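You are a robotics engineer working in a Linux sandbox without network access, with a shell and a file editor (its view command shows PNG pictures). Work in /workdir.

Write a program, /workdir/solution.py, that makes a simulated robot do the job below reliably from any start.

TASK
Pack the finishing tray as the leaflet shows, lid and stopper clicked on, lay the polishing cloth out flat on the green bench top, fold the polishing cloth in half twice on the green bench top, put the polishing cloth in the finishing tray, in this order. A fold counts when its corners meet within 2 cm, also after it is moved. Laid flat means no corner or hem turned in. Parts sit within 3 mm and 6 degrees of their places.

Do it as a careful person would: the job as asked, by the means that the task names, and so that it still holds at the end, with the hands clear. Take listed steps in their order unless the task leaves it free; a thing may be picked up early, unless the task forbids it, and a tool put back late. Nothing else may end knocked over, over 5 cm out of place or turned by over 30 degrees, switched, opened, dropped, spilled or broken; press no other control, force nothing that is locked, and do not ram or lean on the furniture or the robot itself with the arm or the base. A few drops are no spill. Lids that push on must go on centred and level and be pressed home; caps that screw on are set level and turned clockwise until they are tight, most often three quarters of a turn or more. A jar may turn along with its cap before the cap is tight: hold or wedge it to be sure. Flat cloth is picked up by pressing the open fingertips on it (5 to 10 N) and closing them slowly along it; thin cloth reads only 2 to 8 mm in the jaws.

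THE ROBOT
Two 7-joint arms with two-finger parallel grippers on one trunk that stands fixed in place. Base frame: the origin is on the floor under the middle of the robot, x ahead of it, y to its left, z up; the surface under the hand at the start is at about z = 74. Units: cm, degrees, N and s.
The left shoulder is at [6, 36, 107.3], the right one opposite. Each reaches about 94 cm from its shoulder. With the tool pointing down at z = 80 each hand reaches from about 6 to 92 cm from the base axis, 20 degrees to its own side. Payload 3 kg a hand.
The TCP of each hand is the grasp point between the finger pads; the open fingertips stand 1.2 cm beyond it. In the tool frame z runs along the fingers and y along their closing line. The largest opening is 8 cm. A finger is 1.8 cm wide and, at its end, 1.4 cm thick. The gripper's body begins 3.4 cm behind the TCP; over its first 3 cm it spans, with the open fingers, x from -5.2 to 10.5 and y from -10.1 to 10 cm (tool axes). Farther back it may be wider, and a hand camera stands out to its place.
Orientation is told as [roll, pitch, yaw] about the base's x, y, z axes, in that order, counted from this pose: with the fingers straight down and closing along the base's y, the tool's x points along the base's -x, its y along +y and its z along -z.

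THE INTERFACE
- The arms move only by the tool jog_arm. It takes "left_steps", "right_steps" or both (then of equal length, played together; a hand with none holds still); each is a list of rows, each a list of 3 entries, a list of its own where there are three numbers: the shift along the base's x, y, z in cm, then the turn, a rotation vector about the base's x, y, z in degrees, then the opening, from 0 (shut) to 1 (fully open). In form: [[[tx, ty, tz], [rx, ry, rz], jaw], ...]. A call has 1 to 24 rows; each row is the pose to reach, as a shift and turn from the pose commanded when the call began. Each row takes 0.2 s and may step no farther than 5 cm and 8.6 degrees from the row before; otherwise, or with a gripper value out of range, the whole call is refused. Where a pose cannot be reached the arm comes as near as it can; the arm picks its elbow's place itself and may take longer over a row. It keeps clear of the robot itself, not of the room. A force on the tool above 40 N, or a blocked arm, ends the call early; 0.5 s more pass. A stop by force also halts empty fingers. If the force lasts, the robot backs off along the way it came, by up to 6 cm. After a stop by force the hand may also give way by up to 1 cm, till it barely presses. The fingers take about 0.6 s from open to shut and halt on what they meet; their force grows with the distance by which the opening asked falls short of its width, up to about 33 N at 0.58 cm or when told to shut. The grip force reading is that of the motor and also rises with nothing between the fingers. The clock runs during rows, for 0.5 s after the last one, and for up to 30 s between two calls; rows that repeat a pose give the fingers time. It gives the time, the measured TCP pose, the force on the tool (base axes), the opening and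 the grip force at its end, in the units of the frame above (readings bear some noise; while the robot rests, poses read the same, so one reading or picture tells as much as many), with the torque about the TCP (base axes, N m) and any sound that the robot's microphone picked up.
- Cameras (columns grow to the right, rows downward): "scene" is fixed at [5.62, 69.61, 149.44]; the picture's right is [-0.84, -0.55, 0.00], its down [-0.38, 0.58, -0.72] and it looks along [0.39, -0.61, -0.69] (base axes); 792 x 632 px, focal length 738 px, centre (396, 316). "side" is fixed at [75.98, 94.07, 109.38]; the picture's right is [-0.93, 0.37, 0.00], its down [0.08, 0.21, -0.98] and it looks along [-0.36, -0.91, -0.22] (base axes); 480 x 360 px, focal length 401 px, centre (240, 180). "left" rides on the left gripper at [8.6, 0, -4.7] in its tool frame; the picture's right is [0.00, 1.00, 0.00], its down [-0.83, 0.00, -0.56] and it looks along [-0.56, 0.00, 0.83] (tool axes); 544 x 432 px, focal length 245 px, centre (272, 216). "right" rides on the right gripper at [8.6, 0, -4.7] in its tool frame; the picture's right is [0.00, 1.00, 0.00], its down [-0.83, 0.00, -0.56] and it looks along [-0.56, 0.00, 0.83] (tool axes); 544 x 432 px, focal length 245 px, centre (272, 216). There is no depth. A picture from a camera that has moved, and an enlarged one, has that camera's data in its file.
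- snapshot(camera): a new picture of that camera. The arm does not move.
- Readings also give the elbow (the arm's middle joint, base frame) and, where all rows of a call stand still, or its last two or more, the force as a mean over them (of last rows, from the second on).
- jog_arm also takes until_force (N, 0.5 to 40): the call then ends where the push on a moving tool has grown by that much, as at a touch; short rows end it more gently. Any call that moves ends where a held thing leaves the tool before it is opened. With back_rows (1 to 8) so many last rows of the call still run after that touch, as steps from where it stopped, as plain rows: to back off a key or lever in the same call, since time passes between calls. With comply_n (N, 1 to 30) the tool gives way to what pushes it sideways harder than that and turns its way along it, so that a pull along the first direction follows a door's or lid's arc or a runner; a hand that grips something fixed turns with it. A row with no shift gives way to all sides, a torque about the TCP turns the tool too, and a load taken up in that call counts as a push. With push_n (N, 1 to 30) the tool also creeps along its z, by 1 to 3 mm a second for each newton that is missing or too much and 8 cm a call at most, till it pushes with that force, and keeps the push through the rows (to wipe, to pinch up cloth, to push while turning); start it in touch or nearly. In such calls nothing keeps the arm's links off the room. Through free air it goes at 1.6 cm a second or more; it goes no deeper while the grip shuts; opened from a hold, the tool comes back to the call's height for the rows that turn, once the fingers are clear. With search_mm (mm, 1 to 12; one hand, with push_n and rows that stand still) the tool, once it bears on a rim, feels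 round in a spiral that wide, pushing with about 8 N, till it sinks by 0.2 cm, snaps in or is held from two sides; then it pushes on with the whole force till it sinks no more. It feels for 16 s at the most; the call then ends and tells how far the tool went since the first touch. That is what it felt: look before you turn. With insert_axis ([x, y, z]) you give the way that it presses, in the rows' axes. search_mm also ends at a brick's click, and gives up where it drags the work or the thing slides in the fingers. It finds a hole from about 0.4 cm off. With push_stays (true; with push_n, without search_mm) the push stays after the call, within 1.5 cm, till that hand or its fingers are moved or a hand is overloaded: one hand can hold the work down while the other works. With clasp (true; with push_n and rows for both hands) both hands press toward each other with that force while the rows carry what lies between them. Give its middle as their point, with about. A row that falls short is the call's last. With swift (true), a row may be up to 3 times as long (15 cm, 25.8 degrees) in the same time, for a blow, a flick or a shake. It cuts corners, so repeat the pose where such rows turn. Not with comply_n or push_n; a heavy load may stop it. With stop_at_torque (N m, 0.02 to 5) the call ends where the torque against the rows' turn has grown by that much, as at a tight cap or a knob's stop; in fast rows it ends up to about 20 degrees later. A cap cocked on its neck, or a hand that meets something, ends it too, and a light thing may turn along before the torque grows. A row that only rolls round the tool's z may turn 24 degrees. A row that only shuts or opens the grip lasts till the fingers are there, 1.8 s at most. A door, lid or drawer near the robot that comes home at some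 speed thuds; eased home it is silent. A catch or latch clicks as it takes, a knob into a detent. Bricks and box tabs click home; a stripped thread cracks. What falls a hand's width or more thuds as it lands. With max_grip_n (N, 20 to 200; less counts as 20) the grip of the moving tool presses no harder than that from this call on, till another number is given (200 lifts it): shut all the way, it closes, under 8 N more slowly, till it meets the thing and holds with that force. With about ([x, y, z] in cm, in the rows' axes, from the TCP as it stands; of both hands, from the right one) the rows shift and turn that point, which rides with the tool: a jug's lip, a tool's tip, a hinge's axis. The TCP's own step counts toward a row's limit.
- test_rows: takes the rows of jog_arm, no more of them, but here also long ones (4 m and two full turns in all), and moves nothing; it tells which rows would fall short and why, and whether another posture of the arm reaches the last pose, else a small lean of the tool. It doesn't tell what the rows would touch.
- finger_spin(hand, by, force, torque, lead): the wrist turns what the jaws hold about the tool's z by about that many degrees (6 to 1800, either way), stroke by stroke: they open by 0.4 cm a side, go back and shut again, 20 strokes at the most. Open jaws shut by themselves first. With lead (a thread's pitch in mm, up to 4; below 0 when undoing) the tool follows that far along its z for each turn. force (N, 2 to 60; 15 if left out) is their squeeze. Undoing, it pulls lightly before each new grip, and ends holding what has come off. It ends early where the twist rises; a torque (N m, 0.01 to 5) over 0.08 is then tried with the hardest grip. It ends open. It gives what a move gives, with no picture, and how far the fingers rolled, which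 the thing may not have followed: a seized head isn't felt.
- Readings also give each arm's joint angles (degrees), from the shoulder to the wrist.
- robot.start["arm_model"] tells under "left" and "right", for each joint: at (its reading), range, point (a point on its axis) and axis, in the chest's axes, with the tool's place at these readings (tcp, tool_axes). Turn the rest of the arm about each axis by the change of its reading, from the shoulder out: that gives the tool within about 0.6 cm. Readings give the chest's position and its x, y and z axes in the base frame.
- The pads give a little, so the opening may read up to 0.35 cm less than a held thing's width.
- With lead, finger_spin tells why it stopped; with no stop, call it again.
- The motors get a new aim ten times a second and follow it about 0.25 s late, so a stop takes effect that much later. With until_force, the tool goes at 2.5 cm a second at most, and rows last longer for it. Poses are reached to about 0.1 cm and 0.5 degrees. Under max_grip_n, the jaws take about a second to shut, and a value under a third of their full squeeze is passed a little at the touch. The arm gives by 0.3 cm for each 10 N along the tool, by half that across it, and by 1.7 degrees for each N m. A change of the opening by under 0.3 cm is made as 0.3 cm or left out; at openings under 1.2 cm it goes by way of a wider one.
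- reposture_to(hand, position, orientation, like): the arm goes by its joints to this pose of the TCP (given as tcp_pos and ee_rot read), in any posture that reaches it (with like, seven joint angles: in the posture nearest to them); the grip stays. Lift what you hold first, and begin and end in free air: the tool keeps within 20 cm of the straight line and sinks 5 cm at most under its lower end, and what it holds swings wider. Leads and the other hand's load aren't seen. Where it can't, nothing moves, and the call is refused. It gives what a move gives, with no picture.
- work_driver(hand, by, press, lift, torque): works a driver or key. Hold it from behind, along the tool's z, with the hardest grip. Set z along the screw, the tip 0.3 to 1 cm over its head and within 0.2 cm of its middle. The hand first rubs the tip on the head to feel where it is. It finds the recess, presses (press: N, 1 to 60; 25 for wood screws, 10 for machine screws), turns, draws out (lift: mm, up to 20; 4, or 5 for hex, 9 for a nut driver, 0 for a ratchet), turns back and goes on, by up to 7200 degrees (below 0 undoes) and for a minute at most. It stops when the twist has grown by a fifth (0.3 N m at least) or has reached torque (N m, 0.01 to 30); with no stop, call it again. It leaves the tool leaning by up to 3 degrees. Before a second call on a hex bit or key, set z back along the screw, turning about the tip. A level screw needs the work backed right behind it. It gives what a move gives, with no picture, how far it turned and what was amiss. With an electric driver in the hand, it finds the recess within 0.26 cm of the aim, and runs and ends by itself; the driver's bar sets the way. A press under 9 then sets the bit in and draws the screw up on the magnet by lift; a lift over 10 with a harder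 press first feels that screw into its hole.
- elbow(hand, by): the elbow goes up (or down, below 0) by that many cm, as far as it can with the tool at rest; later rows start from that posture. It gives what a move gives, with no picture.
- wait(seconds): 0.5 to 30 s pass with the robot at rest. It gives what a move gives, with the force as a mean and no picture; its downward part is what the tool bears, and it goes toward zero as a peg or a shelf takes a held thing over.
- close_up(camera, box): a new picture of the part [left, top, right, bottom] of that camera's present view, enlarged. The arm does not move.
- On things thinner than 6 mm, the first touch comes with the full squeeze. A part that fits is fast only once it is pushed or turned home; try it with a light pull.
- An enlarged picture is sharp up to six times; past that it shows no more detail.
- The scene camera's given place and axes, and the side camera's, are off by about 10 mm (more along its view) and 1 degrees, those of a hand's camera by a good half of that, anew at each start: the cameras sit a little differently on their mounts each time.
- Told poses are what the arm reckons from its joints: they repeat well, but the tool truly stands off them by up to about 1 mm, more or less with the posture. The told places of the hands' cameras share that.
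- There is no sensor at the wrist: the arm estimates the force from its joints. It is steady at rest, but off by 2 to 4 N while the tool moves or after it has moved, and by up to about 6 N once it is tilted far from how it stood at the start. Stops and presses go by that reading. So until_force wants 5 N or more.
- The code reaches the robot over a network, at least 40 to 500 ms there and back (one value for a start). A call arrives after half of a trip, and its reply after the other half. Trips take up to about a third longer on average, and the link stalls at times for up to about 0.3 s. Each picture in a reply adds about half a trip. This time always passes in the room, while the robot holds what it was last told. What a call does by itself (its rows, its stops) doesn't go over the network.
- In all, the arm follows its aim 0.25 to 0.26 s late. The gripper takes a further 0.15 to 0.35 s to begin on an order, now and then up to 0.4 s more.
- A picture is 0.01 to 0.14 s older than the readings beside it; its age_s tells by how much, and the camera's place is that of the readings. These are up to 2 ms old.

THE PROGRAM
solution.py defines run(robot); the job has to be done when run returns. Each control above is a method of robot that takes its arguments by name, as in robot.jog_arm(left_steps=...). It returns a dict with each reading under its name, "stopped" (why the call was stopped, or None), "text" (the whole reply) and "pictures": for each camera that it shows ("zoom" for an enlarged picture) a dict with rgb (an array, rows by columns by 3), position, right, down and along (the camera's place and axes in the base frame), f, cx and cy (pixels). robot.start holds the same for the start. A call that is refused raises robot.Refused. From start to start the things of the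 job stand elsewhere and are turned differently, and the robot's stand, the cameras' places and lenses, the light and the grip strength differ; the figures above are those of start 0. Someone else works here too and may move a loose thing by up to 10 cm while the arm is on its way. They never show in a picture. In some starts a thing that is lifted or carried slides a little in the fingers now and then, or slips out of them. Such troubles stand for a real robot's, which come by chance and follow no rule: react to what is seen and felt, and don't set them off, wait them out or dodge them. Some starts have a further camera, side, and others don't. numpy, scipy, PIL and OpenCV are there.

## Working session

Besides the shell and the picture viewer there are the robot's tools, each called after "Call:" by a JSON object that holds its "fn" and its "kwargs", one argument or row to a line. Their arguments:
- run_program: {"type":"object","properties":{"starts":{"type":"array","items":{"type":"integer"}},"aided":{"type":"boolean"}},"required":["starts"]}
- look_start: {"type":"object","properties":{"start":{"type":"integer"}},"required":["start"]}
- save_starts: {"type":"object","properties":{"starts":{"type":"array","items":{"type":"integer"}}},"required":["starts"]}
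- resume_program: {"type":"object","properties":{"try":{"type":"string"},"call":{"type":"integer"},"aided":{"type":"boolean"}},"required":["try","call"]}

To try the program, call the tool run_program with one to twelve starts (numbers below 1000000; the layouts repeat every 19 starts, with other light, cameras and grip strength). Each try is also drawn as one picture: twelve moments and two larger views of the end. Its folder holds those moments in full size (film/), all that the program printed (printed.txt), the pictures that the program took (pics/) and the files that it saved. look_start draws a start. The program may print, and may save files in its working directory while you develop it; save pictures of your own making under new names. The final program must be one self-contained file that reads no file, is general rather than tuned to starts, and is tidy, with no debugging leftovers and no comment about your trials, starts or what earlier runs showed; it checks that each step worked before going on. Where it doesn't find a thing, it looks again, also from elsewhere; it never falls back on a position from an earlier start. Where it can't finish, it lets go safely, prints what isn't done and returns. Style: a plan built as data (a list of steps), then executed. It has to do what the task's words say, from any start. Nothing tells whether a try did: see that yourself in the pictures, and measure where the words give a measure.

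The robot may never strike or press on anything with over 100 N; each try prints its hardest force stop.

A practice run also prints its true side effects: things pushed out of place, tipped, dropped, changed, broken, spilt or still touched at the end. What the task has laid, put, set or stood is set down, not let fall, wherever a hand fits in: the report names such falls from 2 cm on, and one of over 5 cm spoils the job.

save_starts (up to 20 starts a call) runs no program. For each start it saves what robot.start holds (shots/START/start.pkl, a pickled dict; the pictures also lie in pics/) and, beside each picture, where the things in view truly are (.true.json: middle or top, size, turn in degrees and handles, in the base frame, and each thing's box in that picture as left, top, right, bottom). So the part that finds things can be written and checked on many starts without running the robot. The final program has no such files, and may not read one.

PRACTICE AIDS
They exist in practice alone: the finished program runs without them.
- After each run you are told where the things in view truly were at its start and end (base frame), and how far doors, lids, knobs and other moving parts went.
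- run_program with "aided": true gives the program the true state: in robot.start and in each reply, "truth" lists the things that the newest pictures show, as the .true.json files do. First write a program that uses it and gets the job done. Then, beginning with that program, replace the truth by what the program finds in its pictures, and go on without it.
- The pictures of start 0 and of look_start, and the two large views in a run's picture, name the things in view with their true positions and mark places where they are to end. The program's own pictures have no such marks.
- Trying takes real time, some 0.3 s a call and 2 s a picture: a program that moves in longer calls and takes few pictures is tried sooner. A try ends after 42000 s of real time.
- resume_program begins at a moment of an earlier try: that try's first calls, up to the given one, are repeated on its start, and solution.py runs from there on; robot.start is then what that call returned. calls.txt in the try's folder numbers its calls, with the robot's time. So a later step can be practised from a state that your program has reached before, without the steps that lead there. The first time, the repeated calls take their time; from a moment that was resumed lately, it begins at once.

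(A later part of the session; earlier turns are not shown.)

```bash
cd /workdir && cat src/g_sheet.py src/h_cloth.py src/i_fold.py
```

```text
# ---------------------------------------------------------------- the cloth's shape

CLOTH_SIDE = 33.3
SPACING = 0.25
LOW = 0.65


def smoothed(image, sigma):
    return cv2.GaussianBlur(image, (0, 0), sigma)


def cloth_pixels(view):
    """Masks of the cloth, with its deep folds and sheen, and of all that is cloth or bench."""
    masks, brush = colours(view), np.ones((7, 7), np.uint8)
    cloth = masks["yellow"] | (cv2.morphologyEx(masks["yellow"].astype(np.uint8), cv2.MORPH_CLOSE, brush) > 0) & ~masks["green"]
    either = cv2.morphologyEx((cloth | masks["green"]).astype(np.uint8), cv2.MORPH_CLOSE, brush)
    return cloth.astype(np.float32), (cv2.erode(either, brush) * clear_of_fingers(view)).astype(np.float32)


def relief(views, usable, grid):
    """The height over the bench at which the views agree best on the mottle, for each cell."""
    greys = [np.log(view.rgb[..., :2].astype(np.float32).mean(-1) + 8) for view in views]
    heights, scores = np.arange(-0.5, 4.0, 0.1), []
    for height in heights:
        points, details = grid.points(BENCH_Z + height), []
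        for view, grey, mask in zip(views, greys, usable):
            layers = view.sample(np.dstack([grey * mask, mask]), points)
            fine, coarse = smoothed(layers, 1.0), smoothed(layers, 4.0)
            detail = (fine[..., 0] / (fine[..., 1] + 1e-4) - coarse[..., 0] / (coarse[..., 1] + 1e-4)) * layers[..., 1]
            details.append(detail / np.sqrt(smoothed(detail ** 2, 5.0) + 1e-5))
        scores.append(smoothed(sum(details) ** 2 - sum(detail ** 2 for detail in details), 5.0))
    return heights[np.argmax(scores, 0)]


@dataclass
class Hem:
    """A straight stretch of the edge that lies flat on the bench; the cloth is on its left."""
    ends: np.ndarray
    corners: tuple

    @property
    def length(self):
        return np.linalg.norm(self.ends[1] - self.ends[0])


class Outline:
    """The cloth's edge on the bench, anticlockwise from above, and its height, from several views."""

    def __init__(self, views, site):
        grid = Grid(site.bench[0] - 3, site.bench[1], 0.125)
        points = grid.points(BENCH_Z + 0.1)
        cloth, usable = zip(*map(cloth_pixels, views))
        seen = np.array([view.sample(clear_of_fingers(view).astype(np.float32), points) > 0.99 for view in views])
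        hits = np.array([view.sample(mask, points) > 0.5 for view, mask in zip(views, cloth)]) & seen
        common = ndimage.binary_opening((hits == seen).all(0) & seen.any(0), np.ones((3, 3)))
        labels, _ = ndimage.label(common)
        sizes = np.bincount(labels[site.open_bench(points) & common], minlength=1)
        if sizes.max() * grid.cell ** 2 < 60:
            raise Trouble("the cloth is not in sight")
        mask = ndimage.binary_fill_holes(labels == sizes.argmax())
        self.area = mask.sum() * grid.cell ** 2
        self.centre = grid.world(np.argwhere(mask).mean(0))
        loop = max(cv2.findContours(mask.astype(np.uint8), cv2.RETR_EXTERNAL, cv2.CHAIN_APPROX_NONE)[0], key=len)
        loop = ndimage.gaussian_filter1d(grid.world(loop[:, 0, ::-1]), 1.5, 0, mode="wrap")
        loop = loop if cv2.contourArea(loop.astype(np.float32), True) > 0 else loop[::-1]
        loop = np.vstack([loop, loop[:1]])
        run = np.r_[0, np.cumsum(np.linalg.norm(np.diff(loop, axis=0), axis=1))]
        self.edge = np.column_stack([np.interp(np.arange(0, run[-1], SPACING), run, loop[:, k]) for k in (0, 1)])

        self.grid = Grid(self.edge.min(0) - 5, self.edge.max(0) + 5, 0.15)
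        cells = self.grid.points(BENCH_Z)
        depth = (ndimage.distance_transform_edt(mask) - ndimage.distance_transform_edt(~mask)) * grid.cell
        self.depths = ndimage.map_coordinates(depth, np.moveaxis(grid.cells(cells), -1, 0), order=1, mode="nearest")
        self.heights = relief(views, usable, self.grid)
        self.heights -= np.median(self.heights[(self.depths < -2.5) & site.open_bench(cells, 2.0)])
        inward = across(self.ahead(0.5) - self.ahead(-0.5))
        self.raised = np.maximum(self.height(self.edge + 0.2 * inward), self.height(self.edge + 1.2 * inward) - 0.2)
        self.raised[~site.open_bench(self.edge, -0.3)] = 2 * LOW

    def read(self, layer, xy):
        return ndimage.map_coordinates(layer, np.moveaxis(self.grid.cells(xy), -1, 0), order=1, mode="nearest")

    def height(self, xy):
        return self.read(self.heights, xy)

    def depth(self, xy):
        """How far inside the edge these points lie."""
        return self.read(self.depths, xy)

    def ahead(self, cm):
        return np.roll(self.edge, -int(round(cm / SPACING)), 0)

    def angles(self, near=0.75, far=3.5):
        """The inner angle at each point of the edge, in degrees."""
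        onward, back = self.ahead(far) - self.ahead(near), self.ahead(-far) - self.ahead(-near)
        return (bearing(back.T) - bearing(onward.T)) % 360

    def tips(self, widest):
        """Indices of the edge's convex points."""
        sharp = self.angles(0.0, 2.0)
        return np.flatnonzero((sharp == ndimage.minimum_filter1d(sharp, 21, mode="wrap")) & (sharp < widest))

    def corners(self):
        """Points that look like the cloth's own corners, as {index: likeness from 0 to 1}."""
        angles = self.angles()
        raised = ndimage.uniform_filter1d(self.raised, 25, mode="wrap")
        return {i: np.exp(-0.5 * ((angles[i] - 88) / 17) ** 2) / (1 + (raised[i] / LOW) ** 4) for i in self.tips(125.0)}

    def hems(self):
        """The hems that show, longest first."""
        count, corners = len(self.edge), self.corners()
        loop, lifted = np.vstack([self.edge] * 2), np.tile(self.raised > LOW, 2)
        runs = []
        for first in np.flatnonzero(~lifted[:count]):
            points = loop[first:first + int(1.1 * CLOTH_SIDE / SPACING)] - loop[first]
            chords = points / (np.linalg.norm(points, axis=1, keepdims=True) + 1e-9)
            steps = np.arange(len(points))
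            bow = np.abs(np.tril(across(chords) @ points.T)).max(1)
            share = np.cumsum(lifted[first + steps]) / (steps + 1)
            fits = (bow < 0.45 + 0.03 * steps * SPACING) & (share < 0.25) & ~lifted[first + steps]
            runs.append((first, first + steps[fits].max()))
        hems, taken = [], np.zeros(count, bool)
        for run in sorted(runs, key=lambda run: -np.linalg.norm(loop[run[1]] - loop[run[0]])):
            covered = np.arange(*run) % count
            if len(covered) * SPACING > 6 and taken[covered].mean() < 0.3:
                taken[covered] = True
                near = [max(corners, key=lambda i: corners[i] * (np.linalg.norm(loop[i] - loop[end]) < 2.5), default=None)
                        for end in run]
                sharp = [i is not None and np.linalg.norm(loop[i] - loop[end]) < 2.5 and corners[i] > 0.4
                         for i, end in zip(near, run)]
                hems.append(Hem(loop[[i if ok else end for i, end, ok in zip(near, run, sharp)]], tuple(sharp)))
        return hems

    def quad(self):
        """The four points of the edge that enclose the most: near right, far right, far left, near left."""
        picks = [int(np.argmax(self.edge @ heading(a))) for a in (225, 315, 45, 135)]
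        for k in list(range(4)) * 3:
            before, after = self.edge[picks[k - 1]], self.edge[picks[(k + 1) % 4]]
            picks[k] = int(np.argmax(self.edge @ across(before - after)))
        first = int(np.argmax((self.edge[picks] - self.centre) @ heading(225)))
        return self.edge[np.roll(picks, -first)]

    def rim(self, start, way):
        """Where the edge crosses the ray from this point inside."""
        offsets = self.edge - start
        return self.edge[np.argmin(np.abs(offsets @ across(way)) + 100 * (offsets @ way < 0))]

    def misfit(self, length, width):
        """How far the worst of the four corners is from that of a rectangle, long from near to far."""
        quad = self.quad()
        quad -= quad.mean(0)
        ideal = np.array([[-1, -1], [1, -1], [1, 1], [-1, 1]]) * [length / 2, width / 2]
        spin = np.degrees(np.arctan2(np.sum(across(ideal) * quad), np.sum(ideal * quad)))
        return np.linalg.norm(quad - ideal @ turn(UP, spin)[:2, :2].T, axis=1).max()

    def is_flat(self):
        return self.area > 0.965 * CLOTH_SIDE ** 2 and self.misfit(CLOTH_SIDE, CLOTH_SIDE) < 0.9

    def is_open(self):
        """Whether all four corners lie out, though there may be slack between them."""
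        angles = self.angles()
        sharp = self.edge[[i for i in self.tips(125.0) if abs(angles[i] - 88) < 20]]
        return (self.area > 0.85 * CLOTH_SIDE ** 2
                and all(np.linalg.norm(sharp - corner, axis=1).min(initial=9) < 1.0 for corner in self.quad()))


# ---------------------------------------------------------------- handling the cloth

PINCH_OPENING = 4.2
PINCH_FORCE = 8.0
HANG_Z = 117.0


@dataclass
class Pinch:
    """A pose for the open fingertips on the cloth, and how far inside the hem that is."""
    cost: float
    position: np.ndarray
    axes: np.ndarray
    inside: float = 0.0


@dataclass
class Lift:
    """Pinches for both hands on one hem; once that is swung square, the hands lay it away (1) or toward (-1) the robot."""
    cost: float
    pinches: dict
    spin: float
    way: int
    whole: bool


def finger_drop(axes, opening):
    """How far the TCP stands above the lower of the opened fingers."""
    return tip_height(axes) + (opening / 2 + 1.4) * abs(axes[2, 1])


class ClothHands:
    """Looking at the cloth, pinching it up and laying it down."""

    def __init__(self, site):
        self.site, self.rig = site, site.rig
        self.where = self.outline = None

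    @property
    def front(self):
        return self.site.bench[0][0]

    @property
    def back(self):
        return self.site.leaflet[:, 0].min()

    @property
    def middle(self):
        return np.array([(self.front + self.back) / 2, max(0.0, self.site.tray.foot[1] + 38)])

    def look(self, tag=""):
        """Measure the cloth from four pictures."""
        site = self.site
        if self.where is None:
            self.where = site.heap[:, :2].mean(0) if len(site.heap) else self.middle
            site.heap = np.zeros((0, 3))
        x, y = min(self.where[0], 56.0), float(np.clip(self.where[1], -8, 14))
        views = [view for back, z, pitch in ((0, 119, 21), (18, 117, -2)) for view in site.views_from(
            {h: eye_pose([max(x - back, 22), y + 18 * SIDE[h], z], 0, pitch) for h in HANDS})]
        self.outline = Outline(views, site)
        self.where = self.outline.centre
        note(self.rig, views, self.outline, tag)
        return self.outline

    def poses_at(self, hand, xy, yaws, opening):
        """The ways in which the hand can set its fingertips down here with one of these yaws."""
        obstacles, found = self.site.obstacles(), []
        obstacles = obstacles[np.linalg.norm(obstacles[:, :2] - xy, axis=1) < 35]
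        for yaw in yaws:
            for pitch in (0, 15, -15, 30):
                axes = tool(yaw, pitch)
                position = at(xy, BENCH_Z + 0.1 + tip_height(axes))
                if reachable(hand, position, axes) and (not len(obstacles) or clearance(obstacles, position, axes, opening) > 0.8):
                    found.append(Pinch(abs(pitch) / 20 + abs(twist(hand, position, axes) + 10) / 150, position, axes))
        return found

    def pinches(self, hand, target, inward):
        """Pinches near this point of the edge that have both fingertips on the cloth, best first."""
        outline, found = self.outline, []
        offsets = Grid((0, -8), (8, 8), 0.2).points(0)[..., :2].reshape(-1, 2)
        centres = target + offsets @ [inward, across(inward)]
        spans = np.array([[x, side * y] for x in (-0.9, 0.9) for y in (0.8, PINCH_OPENING / 2 + 1.7) for side in (1, -1)])
        for yaw in bearing(inward) + np.arange(-67.5, 91, 22.5):
            prints = centres[:, None] + spans @ [heading(yaw), heading(yaw + 90)]
            cost = (np.abs(offsets) @ [0.7, 0.35] + 1.2 * np.maximum(outline.height(prints).max(1) - LOW, 0)
                    + 100 * (outline.depth(prints).min(1) < 0.15))
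            best = int(np.argmin(cost))
            if cost[best] < 100:
                found += [Pinch(pose.cost + cost[best], pose.position, pose.axes, offsets[best, 0])
                          for pose in self.poses_at(hand, centres[best], (yaw, yaw + 180), PINCH_OPENING)]
        return sorted(found, key=lambda pinch: pinch.cost)

    def lean(self, hand, position, axes, line=LEFTWARD):
        """The least angle by which the tool must lean about this line for the arm's reach and the leaflet's sake."""
        backdrop = self.site.backdrop()
        return next((a for a in (0, 8, -8, 16, -16, 24, -24, 32, -32, 40, -40)
                     if stretch(hand, position, turn(line, a) @ axes) > NEAREST + 1.0
                     and clearance(backdrop, position, turn(line, a) @ axes, PINCH_OPENING) > 0.8), 45)

    def lay_end(self, way):
        """The x at which the held hem comes down."""
        return max(self.back - 4.5, self.front + 33.5) if way > 0 else max(self.back - 35.5, self.front + 2.5)

    def lifts(self, hem):
        """The best way to lift this hem for each way of sharing its ends between the hands."""
        inward = across(unit(hem.ends[1] - hem.ends[0]))
        whole = hem.length > CLOTH_SIDE - 4
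        for way, ends in ((-1, hem.ends), (1, hem.ends[::-1])):
            spin = wrap(90 - bearing(ends[0] - ends[1]))
            if abs(spin) > 115:
                continue
            options = {}
            for h, end in zip(HANDS, ends):
                landing = np.array([self.lay_end(way), self.middle[1] + SIDE[h] * (hem.length / 2 - 3), BENCH_Z + 2])
                options[h] = []
                for pinch in self.pinches(h, end, inward):
                    yaw = yaw_of(h, pinch.axes) + spin
                    if -185 < SIDE[h] * yaw < 50 and len(options[h]) < 24:
                        pinch.cost += abs(self.lean(h, landing, tool(yaw))) / 16
                        options[h].append(pinch)
            pairs = sorted(((a, b) for a in options["left"] for b in options["right"]), key=lambda p: p[0].cost + p[1].cost)
            for a, b in pairs:
                if clearance(hand_points(a.position, a.axes), b.position, b.axes, PINCH_OPENING) > 1.8:
                    cost = a.cost + b.cost - 0.6 * hem.length - sum(hem.corners) + abs(spin) / 90 + 0.7 * ((way > 0) != whole)
                    yield Lift(cost, {"left": a, "right": b}, spin, way, whole)
                    break

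    def touch(self, pinches, opening):
        """Set the fingertips down on the cloth; whether they got to their places."""
        rig, jaw, legs = self.rig, opening / FULL_OPEN, {}
        mark(rig, pinches)
        for h, pinch in pinches.items():
            wide = at(pinch.position[:2] + [-3, 6 * SIDE[h] * (len(pinches) - 1)], 101.0)
            legs[h] = [((rig.pos(h) + wide) / 2, between(h, rig.axes(h), pinch.axes, 0.5), jaw), (wide, pinch.axes, jaw),
                       (at(pinch.position, 85.0), pinch.axes, jaw)]
        rig.follow(legs)
        rig.raise_elbows()
        rig.follow({h: [(pinch.position + UP * 1.5, pinch.axes, None)] for h, pinch in pinches.items()}, step=1.5)
        for h, pinch in pinches.items():
            if np.linalg.norm((rig.pos(h) - pinch.position)[:2]) > 1.0:
                return False
            rig.move(h, pinch.position - UP * 0.5, pinch.axes, step=0.25, until_force=6.0)
        return True

    def pinch(self, pinches, opening=PINCH_OPENING):
        """Press the open fingertips on the cloth and close them along it; whether every hand holds it."""
        rig = self.rig
        if not self.touch(pinches, opening):
            return False
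        for _ in range(3):
            shares = np.r_[1, 1, 1, 1, np.linspace(1, 0, 15)[1:], 0, 0]
            closing = {h: [(None, None, share * rig.width(h) / FULL_OPEN * (rig.width(h) > 0.7)) for share in shares]
                       for h in pinches}
            if not rig.follow(closing, push_n=PINCH_FORCE)["stopped"] or max(map(rig.width, pinches)) < 0.7:
                break
        rig.follow({h: [(rig.pos(h) + UP * 3, None, 0.0)] for h in pinches}, step=1.5)
        rel(rig, "pinched %s" % [rig.width(h) for h in pinches])
        return all(self.holds(h) for h in pinches)

    def holds(self, hand):
        return 0.08 < self.rig.width(hand) < 1.8

    def release(self, hands=HANDS, opening=PINCH_OPENING):
        """Open the hands just over the bench, and lift them."""
        rig, jaw = self.rig, opening / FULL_OPEN
        low = {h: at(rig.pos(h), max(rig.pos(h)[2], BENCH_Z + 0.6 + finger_drop(rig.axes(h), opening))) for h in hands}
        rig.follow({h: [(low[h], None, jaw / 2), (None, None, jaw), (None, None, jaw), (None, None, jaw),
                        (low[h] + UP * 8, None, None)] for h in hands}, step=2.0)

    def trail(self):
        """Lift the cloth by a corner or tip and draw it far along the bench, so that its lowest corner trails."""
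        rig, site, outline = self.rig, self.site, self.outline
        corners, angles = outline.corners(), outline.angles()
        for index in sorted(outline.tips(170.0), key=lambda i: angles[i] - 200 * corners.get(i, 0)):
            inward = unit(unit(outline.ahead(3.0)[index] - outline.edge[index]) + unit(outline.ahead(-3.0)[index] - outline.edge[index]))
            options = self.pinches("left", outline.edge[index], inward)
            if options:
                break
        else:
            raise Trouble("no edge of the cloth is within reach")
        site.park("right")
        if not self.pinch({"left": options[0]}):
            return self.release(["left"])
        x = float(np.clip(self.back - 18, 39, 52))
        end = np.array([x, min(site.bench[1][1] - 6, 40.0), BENCH_Z + 2.5])
        start, axes = np.array([x, max(site.tray.foot[1] + 20, end[1] - 58), 119.0]), tool(-90, -35)
        while stretch("left", start, axes) > FARTHEST - 2:
            start[1] += 1.0
        here = rig.pos("left")
        rig.follow({"left": [(at((here + [x, here[1], 0]) / 2, 100), None, None),
                             (np.array([x, min(here[1], 15), 121]), between("left", rig.axes("left"), tool(-90), 0.5), None),
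                             (start, axes, None), (start + [0, 12, -7], None, None),
                             (end + [0, -8, 2], tool(-90), None), (end, None, None)]}, step=3.5)
        self.release(["left"])
        self.where = end[:2] - [0, 22]

    def hang(self, lift):
        """Lift the hem, swing it square and pull it taut; the distance between the hands."""
        rig = self.rig
        held = {h: rig.pos(h) for h in HANDS}
        centre, gap = (held["left"] + held["right"]) / 2, np.linalg.norm(held["left"] - held["right"])
        top = at(self.middle, HANG_Z)
        rig.follow({h: [(at((centre + top) / 2 + turn(UP, lift.spin / 2) @ (held[h] - centre), 100),
                         turn(UP, lift.spin / 2) @ rig.axes(h), None),
                        (top + [0, SIDE[h] * gap / 2, 0], turn(UP, lift.spin) @ rig.axes(h), None)] for h in HANDS}, step=2.5)
        rig.raise_elbows()
        while gap < CLOTH_SIDE and all(map(self.holds, HANDS)):
            taut = rig.follow({h: [(rig.pos(h) + [0, 2.5 * SIDE[h], 0], None, None)] for h in HANDS},
                              step=0.2, until_force=5.0)["stopped"]
            gap = np.linalg.norm(rig.pos("left") - rig.pos("right"))
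            if taut:
                break
        rel(rig, "hang gap %.1f" % gap, picture=True)
        return gap - 0.9

    def lay(self, lift, gap):
        """Lower the hanging cloth while drawing it along, so that it comes down from its lower hem on."""
        rig, way, end = self.rig, lift.way, self.lay_end(lift.way)
        length = CLOTH_SIDE - 0.5 - np.mean([pinch.inside for pinch in lift.pinches.values()])
        start = max(self.front - 4, 16.0) if way > 0 else self.back - 1
        profile = [(start - way, HANG_Z - BENCH_Z - TIP), (start, length + 1), (start + 3 * way, length - 3),
                   (start + 10 * way, length - 9), (start + 20 * way, length - 17.5), (end - 7 * way, 6.5), (end - 2 * way, 2.5)]
        paths = {h: [] for h in HANDS}
        for h in HANDS:
            upright = tool(yaw_of(h, rig.axes(h))) if gap > 22 else rig.axes(h)
            for x, height in profile + [(end, 0.7)]:
                position = np.array([x, self.middle[1] + SIDE[h] * gap / 2, BENCH_Z + TIP + height])
                axes = turn(LEFTWARD, self.lean(h, position, upright)) @ upright
                paths[h].append((position + UP * (finger_drop(axes, 0.3) - TIP), axes, None))
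        rig.follow({h: paths[h][:1] for h in HANDS}, step=2.5)
        rig.call("wait", seconds=1.0)
        rig.follow({h: paths[h][1:-1] for h in HANDS}, step=2.5)
        self.where = self.middle
        if not (lift.whole and all(abs(rig.axes(h)[1, 1]) > 0.9 and self.holds(h) for h in HANDS)):
            rig.follow({h: paths[h][-1:] for h in HANDS}, step=1.0)
            return self.release()
        rig.follow({h: [(paths[h][-1][0] - [way, 2 * SIDE[h], 0], paths[h][-1][1], None), paths[h][-1]] for h in HANDS}, step=0.7)
        for h in HANDS:
            rig.move(h, rig.pos(h) - UP * 1.2, step=0.25, until_force=5.0)
        widths = [*np.linspace(0, PINCH_OPENING + 0.4, 7), PINCH_OPENING + 0.4]
        rig.follow({h: [(rig.pos(h) + [0, SIDE[h] * 0.4 * w, -0.1], None, w / FULL_OPEN) for w in widths] for h in HANDS})
        rig.follow({h: [(rig.pos(h) + UP * 8, None, PINCH_OPENING / FULL_OPEN)] for h in HANDS}, step=1.5)

    def smooth(self):
        """Press a fingertip on each corner of the slackest hem and draw them out; whether that could be done."""
        rig, quad = self.rig, self.outline.quad()
        sides = np.linalg.norm(np.roll(quad, -1, 0) - quad, axis=1)
        first = 1 if sides[1] < sides[3] + 0.5 else 3
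        corners, fixed = quad[[first, (first + 1) % 4]], quad[[first - 1, (first + 2) % 4]]
        along = unit(fixed[1] - fixed[0])
        inward = across(along)
        goals = fixed.mean(0) - inward * (CLOTH_SIDE + 0.4) + np.outer([-1, 1], along) * (CLOTH_SIDE / 2 + 0.4)
        pinches, shifts = {}, {}
        for h, k in zip(HANDS, np.argsort(-corners[:, 1])):
            spot = corners[k] + 1.3 * inward + 1.5 * (1 - 2 * k) * along
            options = self.poses_at(h, spot, (bearing(inward), bearing(-inward)), 0.0)
            if not options:
                return False
            pinches[h], shifts[h] = min(options, key=lambda pinch: pinch.cost), goals[k] - corners[k]
        if not self.touch(pinches, 0.0):
            return False
        low = {h: at(pinches[h].position, rig.pos(h)[2] - 0.12) for h in HANDS}
        rig.follow({h: [(low[h], pinches[h].axes, None), (low[h] + at(shifts[h], 0), None, None)] for h in HANDS}, step=0.4)
        rig.follow({h: [(rig.pos(h) + UP * 6, None, None)] for h in HANDS}, step=1.5)
        return True

    def spread(self, rounds=14):
        """Work the cloth open, each time lifting it by the longest hem that shows, until it lies flat."""
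        move, widest, stalled, smoothings = "", 0.0, 0, 0
        for _ in range(rounds):
            outline = self.look(move)
            if outline.is_flat():
                return
            if outline.is_open() and smoothings < 2 and self.smooth():
                move = "smooth"
                smoothings += 1
                continue
            stalled = 0 if outline.area > min(1.04 * widest, 0.8 * CLOTH_SIDE ** 2) else stalled + 1
            widest, smoothings = max(widest, outline.area), 0
            lifts = [lift for hem in outline.hems()[:3] if hem.length > 12.5 for lift in self.lifts(hem)]
            lift = min(lifts, key=lambda lift: lift.cost, default=None)
            if lift is None or stalled > 2:
                move = "trail"
                widest = 0.0
                self.trail()
            elif self.pinch(lift.pinches):
                move = "away" if lift.way > 0 else "toward"
                self.lay(lift, self.hang(lift))
            else:
                move = "miss"
                self.release()
        if not self.look(move).is_flat():
            raise Trouble("the cloth does not lie flat")


# ---------------------------------------------------------------- folding the cloth

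CREASE_INSIDE = 1.3
DRAG = 27.0


class Folder(ClothHands):
    """Folds the flat cloth along lifted creases and draws it into the tray."""

    def crease(self, outline, ends, way, landing, opening, pitch):
        """Pinch a ridge between the left and the right hand's end, lift it, and lay both halves down behind it."""
        rig, line, poses = self.rig, unit(ends[0] - ends[1]), {}
        for h in HANDS:
            axes = tool(bearing(-SIDE[h] * line), pitch)
            spot = outline.rim(np.mean(ends, 0), SIDE[h] * line) - CREASE_INSIDE * SIDE[h] * line
            poses[h] = (at(spot, BENCH_Z + 0.1 + tip_height(axes)), axes)
        if not self.pinch({h: Pinch(0.0, *pose) for h, pose in poses.items()}, opening):
            self.release()
            raise Trouble("the crease could not be pinched up")
        centre, spin = (poses["left"][0] + poses["right"][0]) / 2, turn(UP, wrap(bearing(way) + 90 - bearing(line), 180))
        hang = CLOTH_SIDE / 2 - opening / 2

        def path(profile, jaw=None):
            legs = {h: [at(landing - back * way, position[2] + height) + spin @ at(position - centre, 0)
                        for back, height in profile] for h, (position, _) in poses.items()}
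            pole = at(across(way), 0)
            return {h: [(p, turn(pole, self.lean(h, p, spin @ poses[h][1], pole)) @ spin @ poses[h][1], jaw) for p in legs[h]]
                    for h in HANDS}

        rig.follow({h: [(poses[h][0] + UP * (hang - 2), None, None)] + path([(DRAG, hang + 2)])[h] for h in HANDS}, step=2.0)
        rig.call("wait", seconds=1.0)
        rel(rig, "hang", picture=True)
        rig.follow(path([(DRAG - 2, hang + 0.5), (DRAG - 12, hang - 3.5), (DRAG - 18, hang / 2 - 1), (2, 1.2), (0, 0.6)]), step=1.6)
        rel(rig, "end")
        rig.follow(path([(-1.2, 0.6)] * 3, 2.6 / FULL_OPEN), step=0.4)
        rig.follow(path([(-1.2, 9)]), step=1.5)
        self.where = landing - 7 * way

    def fold_once(self, opening=4.3):
        outline = self.outline
        corners, bay = outline.quad(), self.site.tray.point(CLOTH_BAY)
        self.crease(outline, [corners[[2, 3]].mean(0), corners[[0, 1]].mean(0)], np.array([1.0, 0.0]),
                    np.array([bay[0] + 6.5, self.middle[1]]), opening, 0.0)
        return self.look("fold1")

    def fold_again(self, opening=5.6):
        outline = self.outline
        corners, bay = outline.quad(), self.site.tray.point(CLOTH_BAY)
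        self.crease(outline, [corners[[1, 2]].mean(0), corners[[0, 3]].mean(0)], np.array([0.0, -1.0]),
                    np.array([bay[0], self.middle[1] - 12]), opening, -15.0)
        return self.look("fold2")

    def stow(self, inside=1.5, z=0.9, w=7.0):
        outline = self.outline
        rig, site, way = self.rig, self.site, np.array([0.0, -1.0])
        site.park("left")
        bay = site.tray.point(CLOTH_BAY, BAY_FLOOR + TIP)
        grip = at(outline.rim(outline.centre, way) - inside * way, BENCH_Z + TIP + z)
        site.travel("right", grip + UP * 5, tool(), w / FULL_OPEN)
        rig.move("right", grip, step=1.0)
        rig.follow({"right": [(None, None, j) for j in list(np.linspace(w / 8, 0, 10)[1:]) + [0, 0]]})
        rel(rig, "shut %.2f" % rig.width("right"))
        rig.follow({"right": [(grip + [0, -2, 1], None, None), (bay + [0, 16, 4.5], None, None), (bay + [0, 6, 4.0], None, None)]}, step=1.5)
        rig.follow({"right": [(bay + [0, -4, 2.5], None, None), (bay + [0, -6.5, 1.0], None, None)]}, step=1.5)
        self.release(["right"], opening=3.0)
        rig.move("right", bay + [3, 0, 20], tool(0, 20), 1.0)
        keep(rig, rig.close_look("right", bay, 13), "in")
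        rel(rig, "in", "right")
```

```bash
cd /workdir && cat exp/common.py exp/f1.py exp/g3.py build.sh lg.sh last.sh sheet.py t10.py t11.py dev.py
```

```text
import pickle, time, os, traceback
np.set_printoptions(precision=2, suppress=True, linewidth=200)
def truth(rig, name):
    for t in getattr(rig, "last_truth", [])[::-1]:
        if t["name"] == name and "centre" in t: return {k: v for k, v in t.items() if k not in ("name", "box", "size", "corners")}
_call = Rig.call
def _logged(self, name, **a):
    t0 = time.time()
    r = _call(self, name, **a)
    self.n = getattr(self, "n", 0) + 1
    if "truth" in r:
        old = getattr(self, "last_truth", list(self.robot.start.get("truth", [])))
        self.last_truth = list({(t["name"], "top" in t): t for t in old + r["truth"]}.values())
    if name not in ("snapshot", "close_up", "test_rows"):
        hs = [h for h in HANDS if h + "_steps" in a or a.get("hand") == h] or HANDS
        extra = {k[:25]: v for k, v in r.items() if not k.startswith(("left", "right", "chest", "stop")) and k not in ("text", "truth", "pictures", "time_s")}
        log("#%d %s t=%.0f (%.0fs)" % (self.n, name.replace("jog_arm", ""), r.get("time_s", 0), time.time() - t0),
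              *["%s %s %s w%.2f F%s e%.0f" % (h[0], r[h + "_tcp_pos"], [round(v) for v in r[h + "_ee_rot"]], r[h + "_grip_width"], r[h + "_wrist_force"], lean(self, h)) for h in hs],
              (r["stopped"] or "").replace("the force on the tool changed by as much as", "TOUCH")[:75], extra or "")
    return r
Rig.call = _logged
def lean(rig, h):
    wrist = rig.pos(h) - 20.7 * rig.axes(h)[:, 2] - SHOULDER[h]
    return SIDE[h] * (np.array(rig.state[h + "_elbow"]) - SHOULDER[h])[:2] @ across(unit(wrist[:2]))
def dump(name, obj):
    pickle.dump(obj, open(name + ".pkl", "wb"))
def raw(view):
    return dict(rgb=view.rgb, f=view.f, cx=view.centre[0] + .5, cy=view.centre[1] + .5, position=view.told_pos,
                right=view.told_axes[:, 0], down=view.told_axes[:, 1], along=view.told_axes[:, 2])
_logf = open("log.txt", "a")
def log(*a):
    print(*a, file=_logf, flush=True)
def save_site(site):
    rig = site.rig
    dump("site", dict(corr=rig.correction, gain=rig.gain, bench=site.bench, leaflet=site.leaflet, tray=(site.tray.foot, site.tray.yaw), n=rig.n, lens=rig.lens, side="side" in rig.robot.start["pictures"]))
def resume(robot, folder, packed=PARTS):
    S = pickle.load(open("/workdir/runs/%s/site.pkl" % folder, "rb"))
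    r = robot.wait(seconds=0.5)
    L = {h: (v["f"], v["centre"]) if isinstance(v, dict) else v for h, v in S["lens"].items()}
    r["pictures"] = {h: dict(f=L[h][0], cx=L[h][1][0], cy=L[h][1][1]) for h in HANDS}
    if S.get("side", True): r["pictures"]["side"] = None
    robot.start = r
    rig = Rig(robot); rig.last_truth = r.get("truth", []); rig.n = 1
    for h in HANDS:
        if rig.width(h) < 1.5: rig.jaw[h] = 0.0
    rig.correction, rig.gain = S["corr"], S["gain"]
    site = Workplace(rig); site.bench, site.leaflet, site.tray = S["bench"], S["leaflet"], Place(*S["tray"])
    pk = Packer(site); pk.packed = list(packed)
    for p in packed: site.places[p] = pk.home(p)
    dump("site", S)
    return rig, site, pk
def shot(rig, im):
    rig.shots = getattr(rig, "shots", 0) + 1
    cv2.imwrite("shot_%02d.png" % rig.shots, im[:, :, ::-1])
def picture(view, o, t, tag):
    g = Grid(o.centre - 26, o.centre + 26, 0.1); im = view.sample(view.rgb, g.points(74.1)).copy()
    P = lambda p: tuple(int(v) for v in g.cells(p)[::-1])
    for p, r in zip(o.edge, o.raised): cv2.circle(im, P(p), 1, (0, 255, 255) if r < LOW else (255, 0, 255), -1)
    for h in o.hems():
        off = -0.7 * across(unit(h.ends[1] - h.ends[0]))
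        cv2.line(im, P(h.ends[0] + off), P(h.ends[1] + off), (255, 255, 255), 2)
        cv2.putText(im, "%.0f" % h.length, P(h.ends.mean(0) - 3 * off), 0, 0.7, (255, 255, 255), 2)
        for e, c in zip(h.ends, h.corners):
            if c: cv2.circle(im, P(e + off), 5, (0, 255, 0), -1)
    if t:
        for k, p in enumerate(t["own_corners"]):
            cv2.circle(im, P(np.array(p)), 7, (255, 0, 0), 2 if p[2] < 74.4 else -1)
        tag += " %.2f" % t["lies_open"]
    cv2.putText(im, tag + " A%.0f" % o.area, (5, 26), 0, 0.9, (255, 255, 255), 2)
    return im
def draw(rig, view, o, tag):
    shot(rig, picture(view, o, truth(rig, "polishing cloth"), tag)); rig.marked = rig.shots
def cloth_line(rig, tag):
    t = truth(rig, "polishing cloth")
    if t is None: return
    C = np.array(t["own_corners"]); D = sorted(np.linalg.norm(a - b) for i, a in enumerate(C) for b in C[:i])
    log("CLOTH #%d" % rig.n, tag, " ".join("%.1f,%.1f,%.1f" % (c[0], c[1], c[2] - 74) for c in C), "| pairs %.1f %.1f" % tuple(D[:2]) if D[-1] > 15 else "| spread %.1f" % D[-1], "top %.1f open %.2f" % (t["top_z"] - 74, t["lies_open"]))
def note(rig, views, o, tag):
    rig.looks = getattr(rig, "looks", 0) + 1
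    q = o.quad(); cloth_line(rig, "look%d %s A%.0f sides %s" % (rig.looks, tag, o.area, np.linalg.norm(np.roll(q, -1, 0) - q, axis=1).round(1)))
    dump("look_%02d" % rig.looks, dict(views=[(raw(v), rig.correction[h]) for v, h in zip(views, HANDS * 2)], truth=truth(rig, "polishing cloth"), tag=tag))
    draw(rig, views[0], o, "%d %s" % (rig.looks, tag)); rig.last_o = o
def mark(rig, poses):
    poses = {h: (p.position, p.axes) for h, p in poses.items()}
    log("poses", [(h, np.round(p, 1), round(yaw_of(h, a)), np.round(a[:, 2], 2)) for h, (p, a) in poses.items()])
    if not hasattr(rig, "last_o"): return
    f = "shot_%02d.png" % rig.marked; im = cv2.imread(f); g = Grid(rig.last_o.centre - 26, rig.last_o.centre + 26, 0.1)
    for p, a in poses.values():
        ends = [tuple(int(v) for v in g.cells(p + s * 2.3 * a[:, 1])[::-1]) for s in (1, -1)]
        cv2.line(im, *ends, (255, 0, 0), 4)
    cv2.imwrite(f, im)
def variant():
    f = "/workdir/variant.txt"; k = int(open(f).read()); open(f, "w").write(str(k + 1)); return k
def keep(rig, view, tag=""):
    im = view.rgb.copy(); t = truth(rig, "polishing cloth")
    for k, p in enumerate(t["own_corners"] if t else []):
        q = view.project(p).astype(int); cv2.circle(im, (int(q[0]), int(q[1])), 6, (255, 0, 0), 2)
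    im = cv2.resize(im, (521, 521), interpolation=cv2.INTER_AREA)
    cv2.putText(im, tag, (5, 28), 0, 0.9, (255, 255, 255), 2)
    shot(rig, im)
def rel(rig, tag, cam=None, picture=False):
    if not getattr(rig, "last_truth", None): return
    view = rig.look(cam or ("side" if "side" in rig.robot.start["pictures"] else "scene"))
    cloth_line(rig, tag)
def in_hand(pk, tag):
    rig = pk.rig; h = pk.grasp.hand
    if not getattr(rig, "last_truth", None): return
    t = truth(rig, pk.part.name)
    mid = pk.offset + pk.attitude[:, 2] * pk.part.height / 2
    log("inhand", tag, pk.part.name, ((np.array(t["centre"]) - rig.pos(h)) @ rig.axes(h) - mid).round(2), "tilt", t["tilt"], "w", rig.width(h))
def pack_all(site, pk, parts=PARTS):
    for part in parts:
        for _ in range(4):
            try:
                pk.pack(part); break
            except Trouble as e:
                print(e); log("TROUBLE", e)
                try: pk.put_aside()
                except Trouble as e2: log("TROUBLE2", e2)
        else: return False
    return True
def run(robot):
    rig = Rig(robot); rig.last_truth = robot.start.get("truth", [])
    site = Workplace(rig); pk = Packer(site)
    try:
        site.survey(); save_site(site)
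        ok = pack_all(site, pk); save_site(site); print("packed", ok, rig.n); log("PACKED", ok, rig.n)
        if not ok: return
        ch = Folder(site)
        ch.spread(10); print("flat", rig.n)
        ch.fold_once(); ch.fold_again(); ch.stow()
    except Exception as e:
        print(traceback.format_exc()[-400:]); log("FAILED", repr(e))
def run(robot):
    rig, site, pk = resume(robot, "006_start0")
    ch = Folder(site); o = ch.look("flat"); q = o.quad(); print(q)
    site.park("right"); h = "left"
    def trial(tag, xy, yaw, opening, force, rows=14, pitch=0):
        axes = tool(yaw, pitch); z = 74.1 + tip_height(axes)
        site.travel(h, at(xy, z + 0.8), axes, opening / 8, height=max(80, rig.pos(h)[2]))
        zero = rig.call("wait", seconds=0.5)[h + "_wrist_force"][2]
        shares = np.r_[[1] * 8, np.linspace(1, 0, rows + 1)[1:], 0, 0]
        rig.move(h, at(xy, z + 0.15), step=0.3)
        r = rig.call("jog_arm", left_steps=[[[0, 0, 0], [0, 0, 0], float(s * opening / 8)] for s in shares], push_n=max(1, force + zero))
        low = rig.pos(h)[2] - z; rig.jaw[h] = 0.0
        rig.move(h, rig.pos(h) + UP * 2.5, jaw=0.0, step=1.5); w = rig.width(h)
        rig.look(h); t = truth(rig, "polishing cloth")
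        print(tag, "open %.1f F %.1f rows %d zero %.1f stretch %.0f: z %.2f w %.2f top %.1f" % (opening, force, rows, zero, stretch(h, at(xy, z), axes), low, w, t["top_z"] - 74), (r["stopped"] or "")[28:76])
        rig.move(h, at(xy, z + 0.05), step=1.0)
        rig.follow({h: [(None, None, s * opening / 8) for s in (0.3, 0.6, 1, 1.1)] + [(at(xy, 79), None, None)]}, step=1.5)
    c = o.centre
    tests = [(4.2, 3, 14), (4.2, 2, 14), (3.2, 3, 10), (2.4, 3, 8), (1.8, 3, 6), (2.4, 6, 8), (3.2, 3, 4), (3.2, 3, 1), (4.2, 1, 14)]
    for k, (op, f, n) in enumerate(tests):
        trial("in", c + [(k // 3 - 1) * 8, (k % 3 - 1) * 8], (0, -90, -45)[k % 3], op, f, n)
    for k, (inside, op) in enumerate(((0.8, 3.2), (1.4, 4.2))):
        o = ch.look(""); site.park("right")
        trial("hem %.1f" % inside, o.rim(o.centre + [10 * k - 5, 0], np.array([0, 1.0])) - [0, inside], 0, op, 3)
    for k, (inside, op) in ((1, (1.6, 3.2)), (2, (2.2, 4.2)), (0, (2.6, 3.2))):
        q = o.quad(); d = unit(o.centre - q[k])
        trial("corner %.1f" % inside, q[k] + inside * d, wrap(bearing(d) + 90 + 45, 180) - 45, op, 3)
    ch.look("")
#!/bin/bash
# usage: build.sh [experiment file]
cd /workdir
cat src/[a-y]_*.py > solution.py
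if [ -n "$1" ]; then cat exp/common.py "$1" >> solution.py; else cat src/z_*.py >> solution.py; fi
python3 -m py_compile solution.py && wc -l solution.py
#!/bin/bash
# usage: lg.sh run  -> short log
grep -E "CLOTH|^[a-z]|reach|held|stops" /workdir/runs/$1/log.txt | grep -v elbow | cut -c1-${2:-220}
#!/bin/bash
# usage: last.sh COLS WIDTH [all] -> short log and sheet of the newest run
r=$(ls /workdir/runs | tail -1); echo $r
if [ -n "$3" ]; then cut -c1-230 /workdir/runs/$r/log.txt; else /workdir/lg.sh $r; fi
cd /workdir; python3 sheet.py $1 $2 $r
from dev import *
n=int(sys.argv[1]); w=int(sys.argv[2])
fs=[f for a in sys.argv[3:] for f in sorted(glob.glob(a if '.png' in a else f'runs/{a}/shot_*.png'))]
ims=[cv2.imread(f)[:,:,::-1] for f in fs]
save('a',tile([cv2.resize(i,(w,int(w*i.shape[0]/i.shape[1])),interpolation=cv2.INTER_AREA) for i in ims],n))
from dev import *
import time
src=open('exp/common.py').read(); exec(src[src.index('def picture'):src.index('def draw(')])
def site_of(run):
    S=pickle.load(open(f'{run}/site.pkl','rb')); site=Workplace(None); site.bench,site.leaflet,site.tray=S['bench'],S['leaflet'],Place(*S['tray']); return site
def outline(f):
    L=pickle.load(open(f,'rb')); views=[View(p,c) for p,c in L['views']]; site=site_of(os.path.dirname(f))
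    return Outline(views,site),views,L,site
if __name__=='__main__':
    ims=[]
    for f in sys.argv[1:]:
        t0=time.time(); o,views,L,site=outline(f); t1=time.time()
        ims.append(cv2.resize(picture(views[0],o,L['truth'],f[-6:-4]),(400,400),interpolation=cv2.INTER_AREA))
    print(t1-t0,time.time()-t1)
    save('a',tile(ims,5))
from t10 import *
ims=[]
for f in sys.argv[1:]:
    o,views,L,site=outline(f); ch=ClothHands(site); ch.outline=o
    t0=time.time()
    lifts=[l for hem in o.hems()[:3] if hem.length>12.5 for l in ch.lifts(hem)]
    im=picture(views[0],o,L['truth'],f[-6:-4]); g=Grid(o.centre-26,o.centre+26,0.1)
    if lifts:
        l=min(lifts,key=lambda l:l.cost)
        print(f[-22:],round(time.time()-t0,1),[round(x.cost,1) for x in lifts],'way',l.way,'spin',round(l.spin),[(h,round(yaw_of(h,p.axes)),round(np.degrees(np.arccos(-p.axes[2,2]))),round(p.inside,1)) for h,p in l.pinches.items()])
        for h,p in l.pinches.items():
            for s in (1,-1):
                q=np.array([g.cells(p.position[:2]+x*unit(p.axes[:2,0])+s*y*p.axes[:2,1])[::-1] for x,y in ((-.9,2.1),(.9,2.1),(.9,3.5),(-.9,3.5))]).astype(np.int32)
                cv2.fillConvexPoly(im,q,(0,0,255) if h=='left' else (0,0,0))
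    else: print(f[-22:],'none',[round(h.length) for h in o.hems()])
    ims.append(cv2.resize(im,(400,400),interpolation=cv2.INTER_AREA))
save('a',tile(ims,5))
import glob, pickle, json, sys, os
_src = "".join(open(f).read() for f in sorted(glob.glob('/workdir/src/[a-y]_*.py')))
open('/tmp/lib.py','w').write(_src); sys.path.insert(0,'/tmp'); from lib import *
np.set_printoptions(precision=2, suppress=True, linewidth=160)
def save(name, im): cv2.imwrite('/workdir/v/%s.png' % name, im[:, :, ::-1] if im.ndim == 3 else im)
def tile(ims, n, size=None):
    ims = [np.dstack([i]*3) if i.ndim == 2 else i for i in ims]
    if size: ims = [cv2.resize(i, size, interpolation=cv2.INTER_AREA) for i in ims]
    H = max(i.shape[0] for i in ims); W = max(i.shape[1] for i in ims)
    ims = [np.pad(i, ((0, H - i.shape[0]), (0, W - i.shape[1]), (0, 0))) for i in ims]
    while len(ims) % n: ims.append(ims[0] * 0)
    return np.vstack([np.hstack(ims[k:k + n]) for k in range(0, len(ims), n)])
def loadpic(path):
    p = json.load(open(path.replace('.png', '.json'))); p['rgb'] = cv2.imread(path)[:, :, ::-1].copy(); return p
```

```bash
cd /workdir && python3 sheet.py 6 300 041_start0 041_start7 && nproc && which gcc g++ cc; ls runs | tail -15
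```

```text
2
039_start0
040_start0
040_start7
041_start0
041_start14
041_start3
041_start7
042_start7
043_start7
044_start7
045_start7
046_start7
047_start7
048_start0
049_start0which: no gcc in (/usr/local/sbin:/usr/local/bin:/usr/sbin:/usr/bin:/sbin:/bin)
which: no g++ in (/usr/local/sbin:/usr/local/bin:/usr/sbin:/usr/bin:/sbin:/bin)
which: no cc in (/usr/local/sbin:/usr/local/bin:/usr/sbin:/usr/bin:/sbin:/bin)
```

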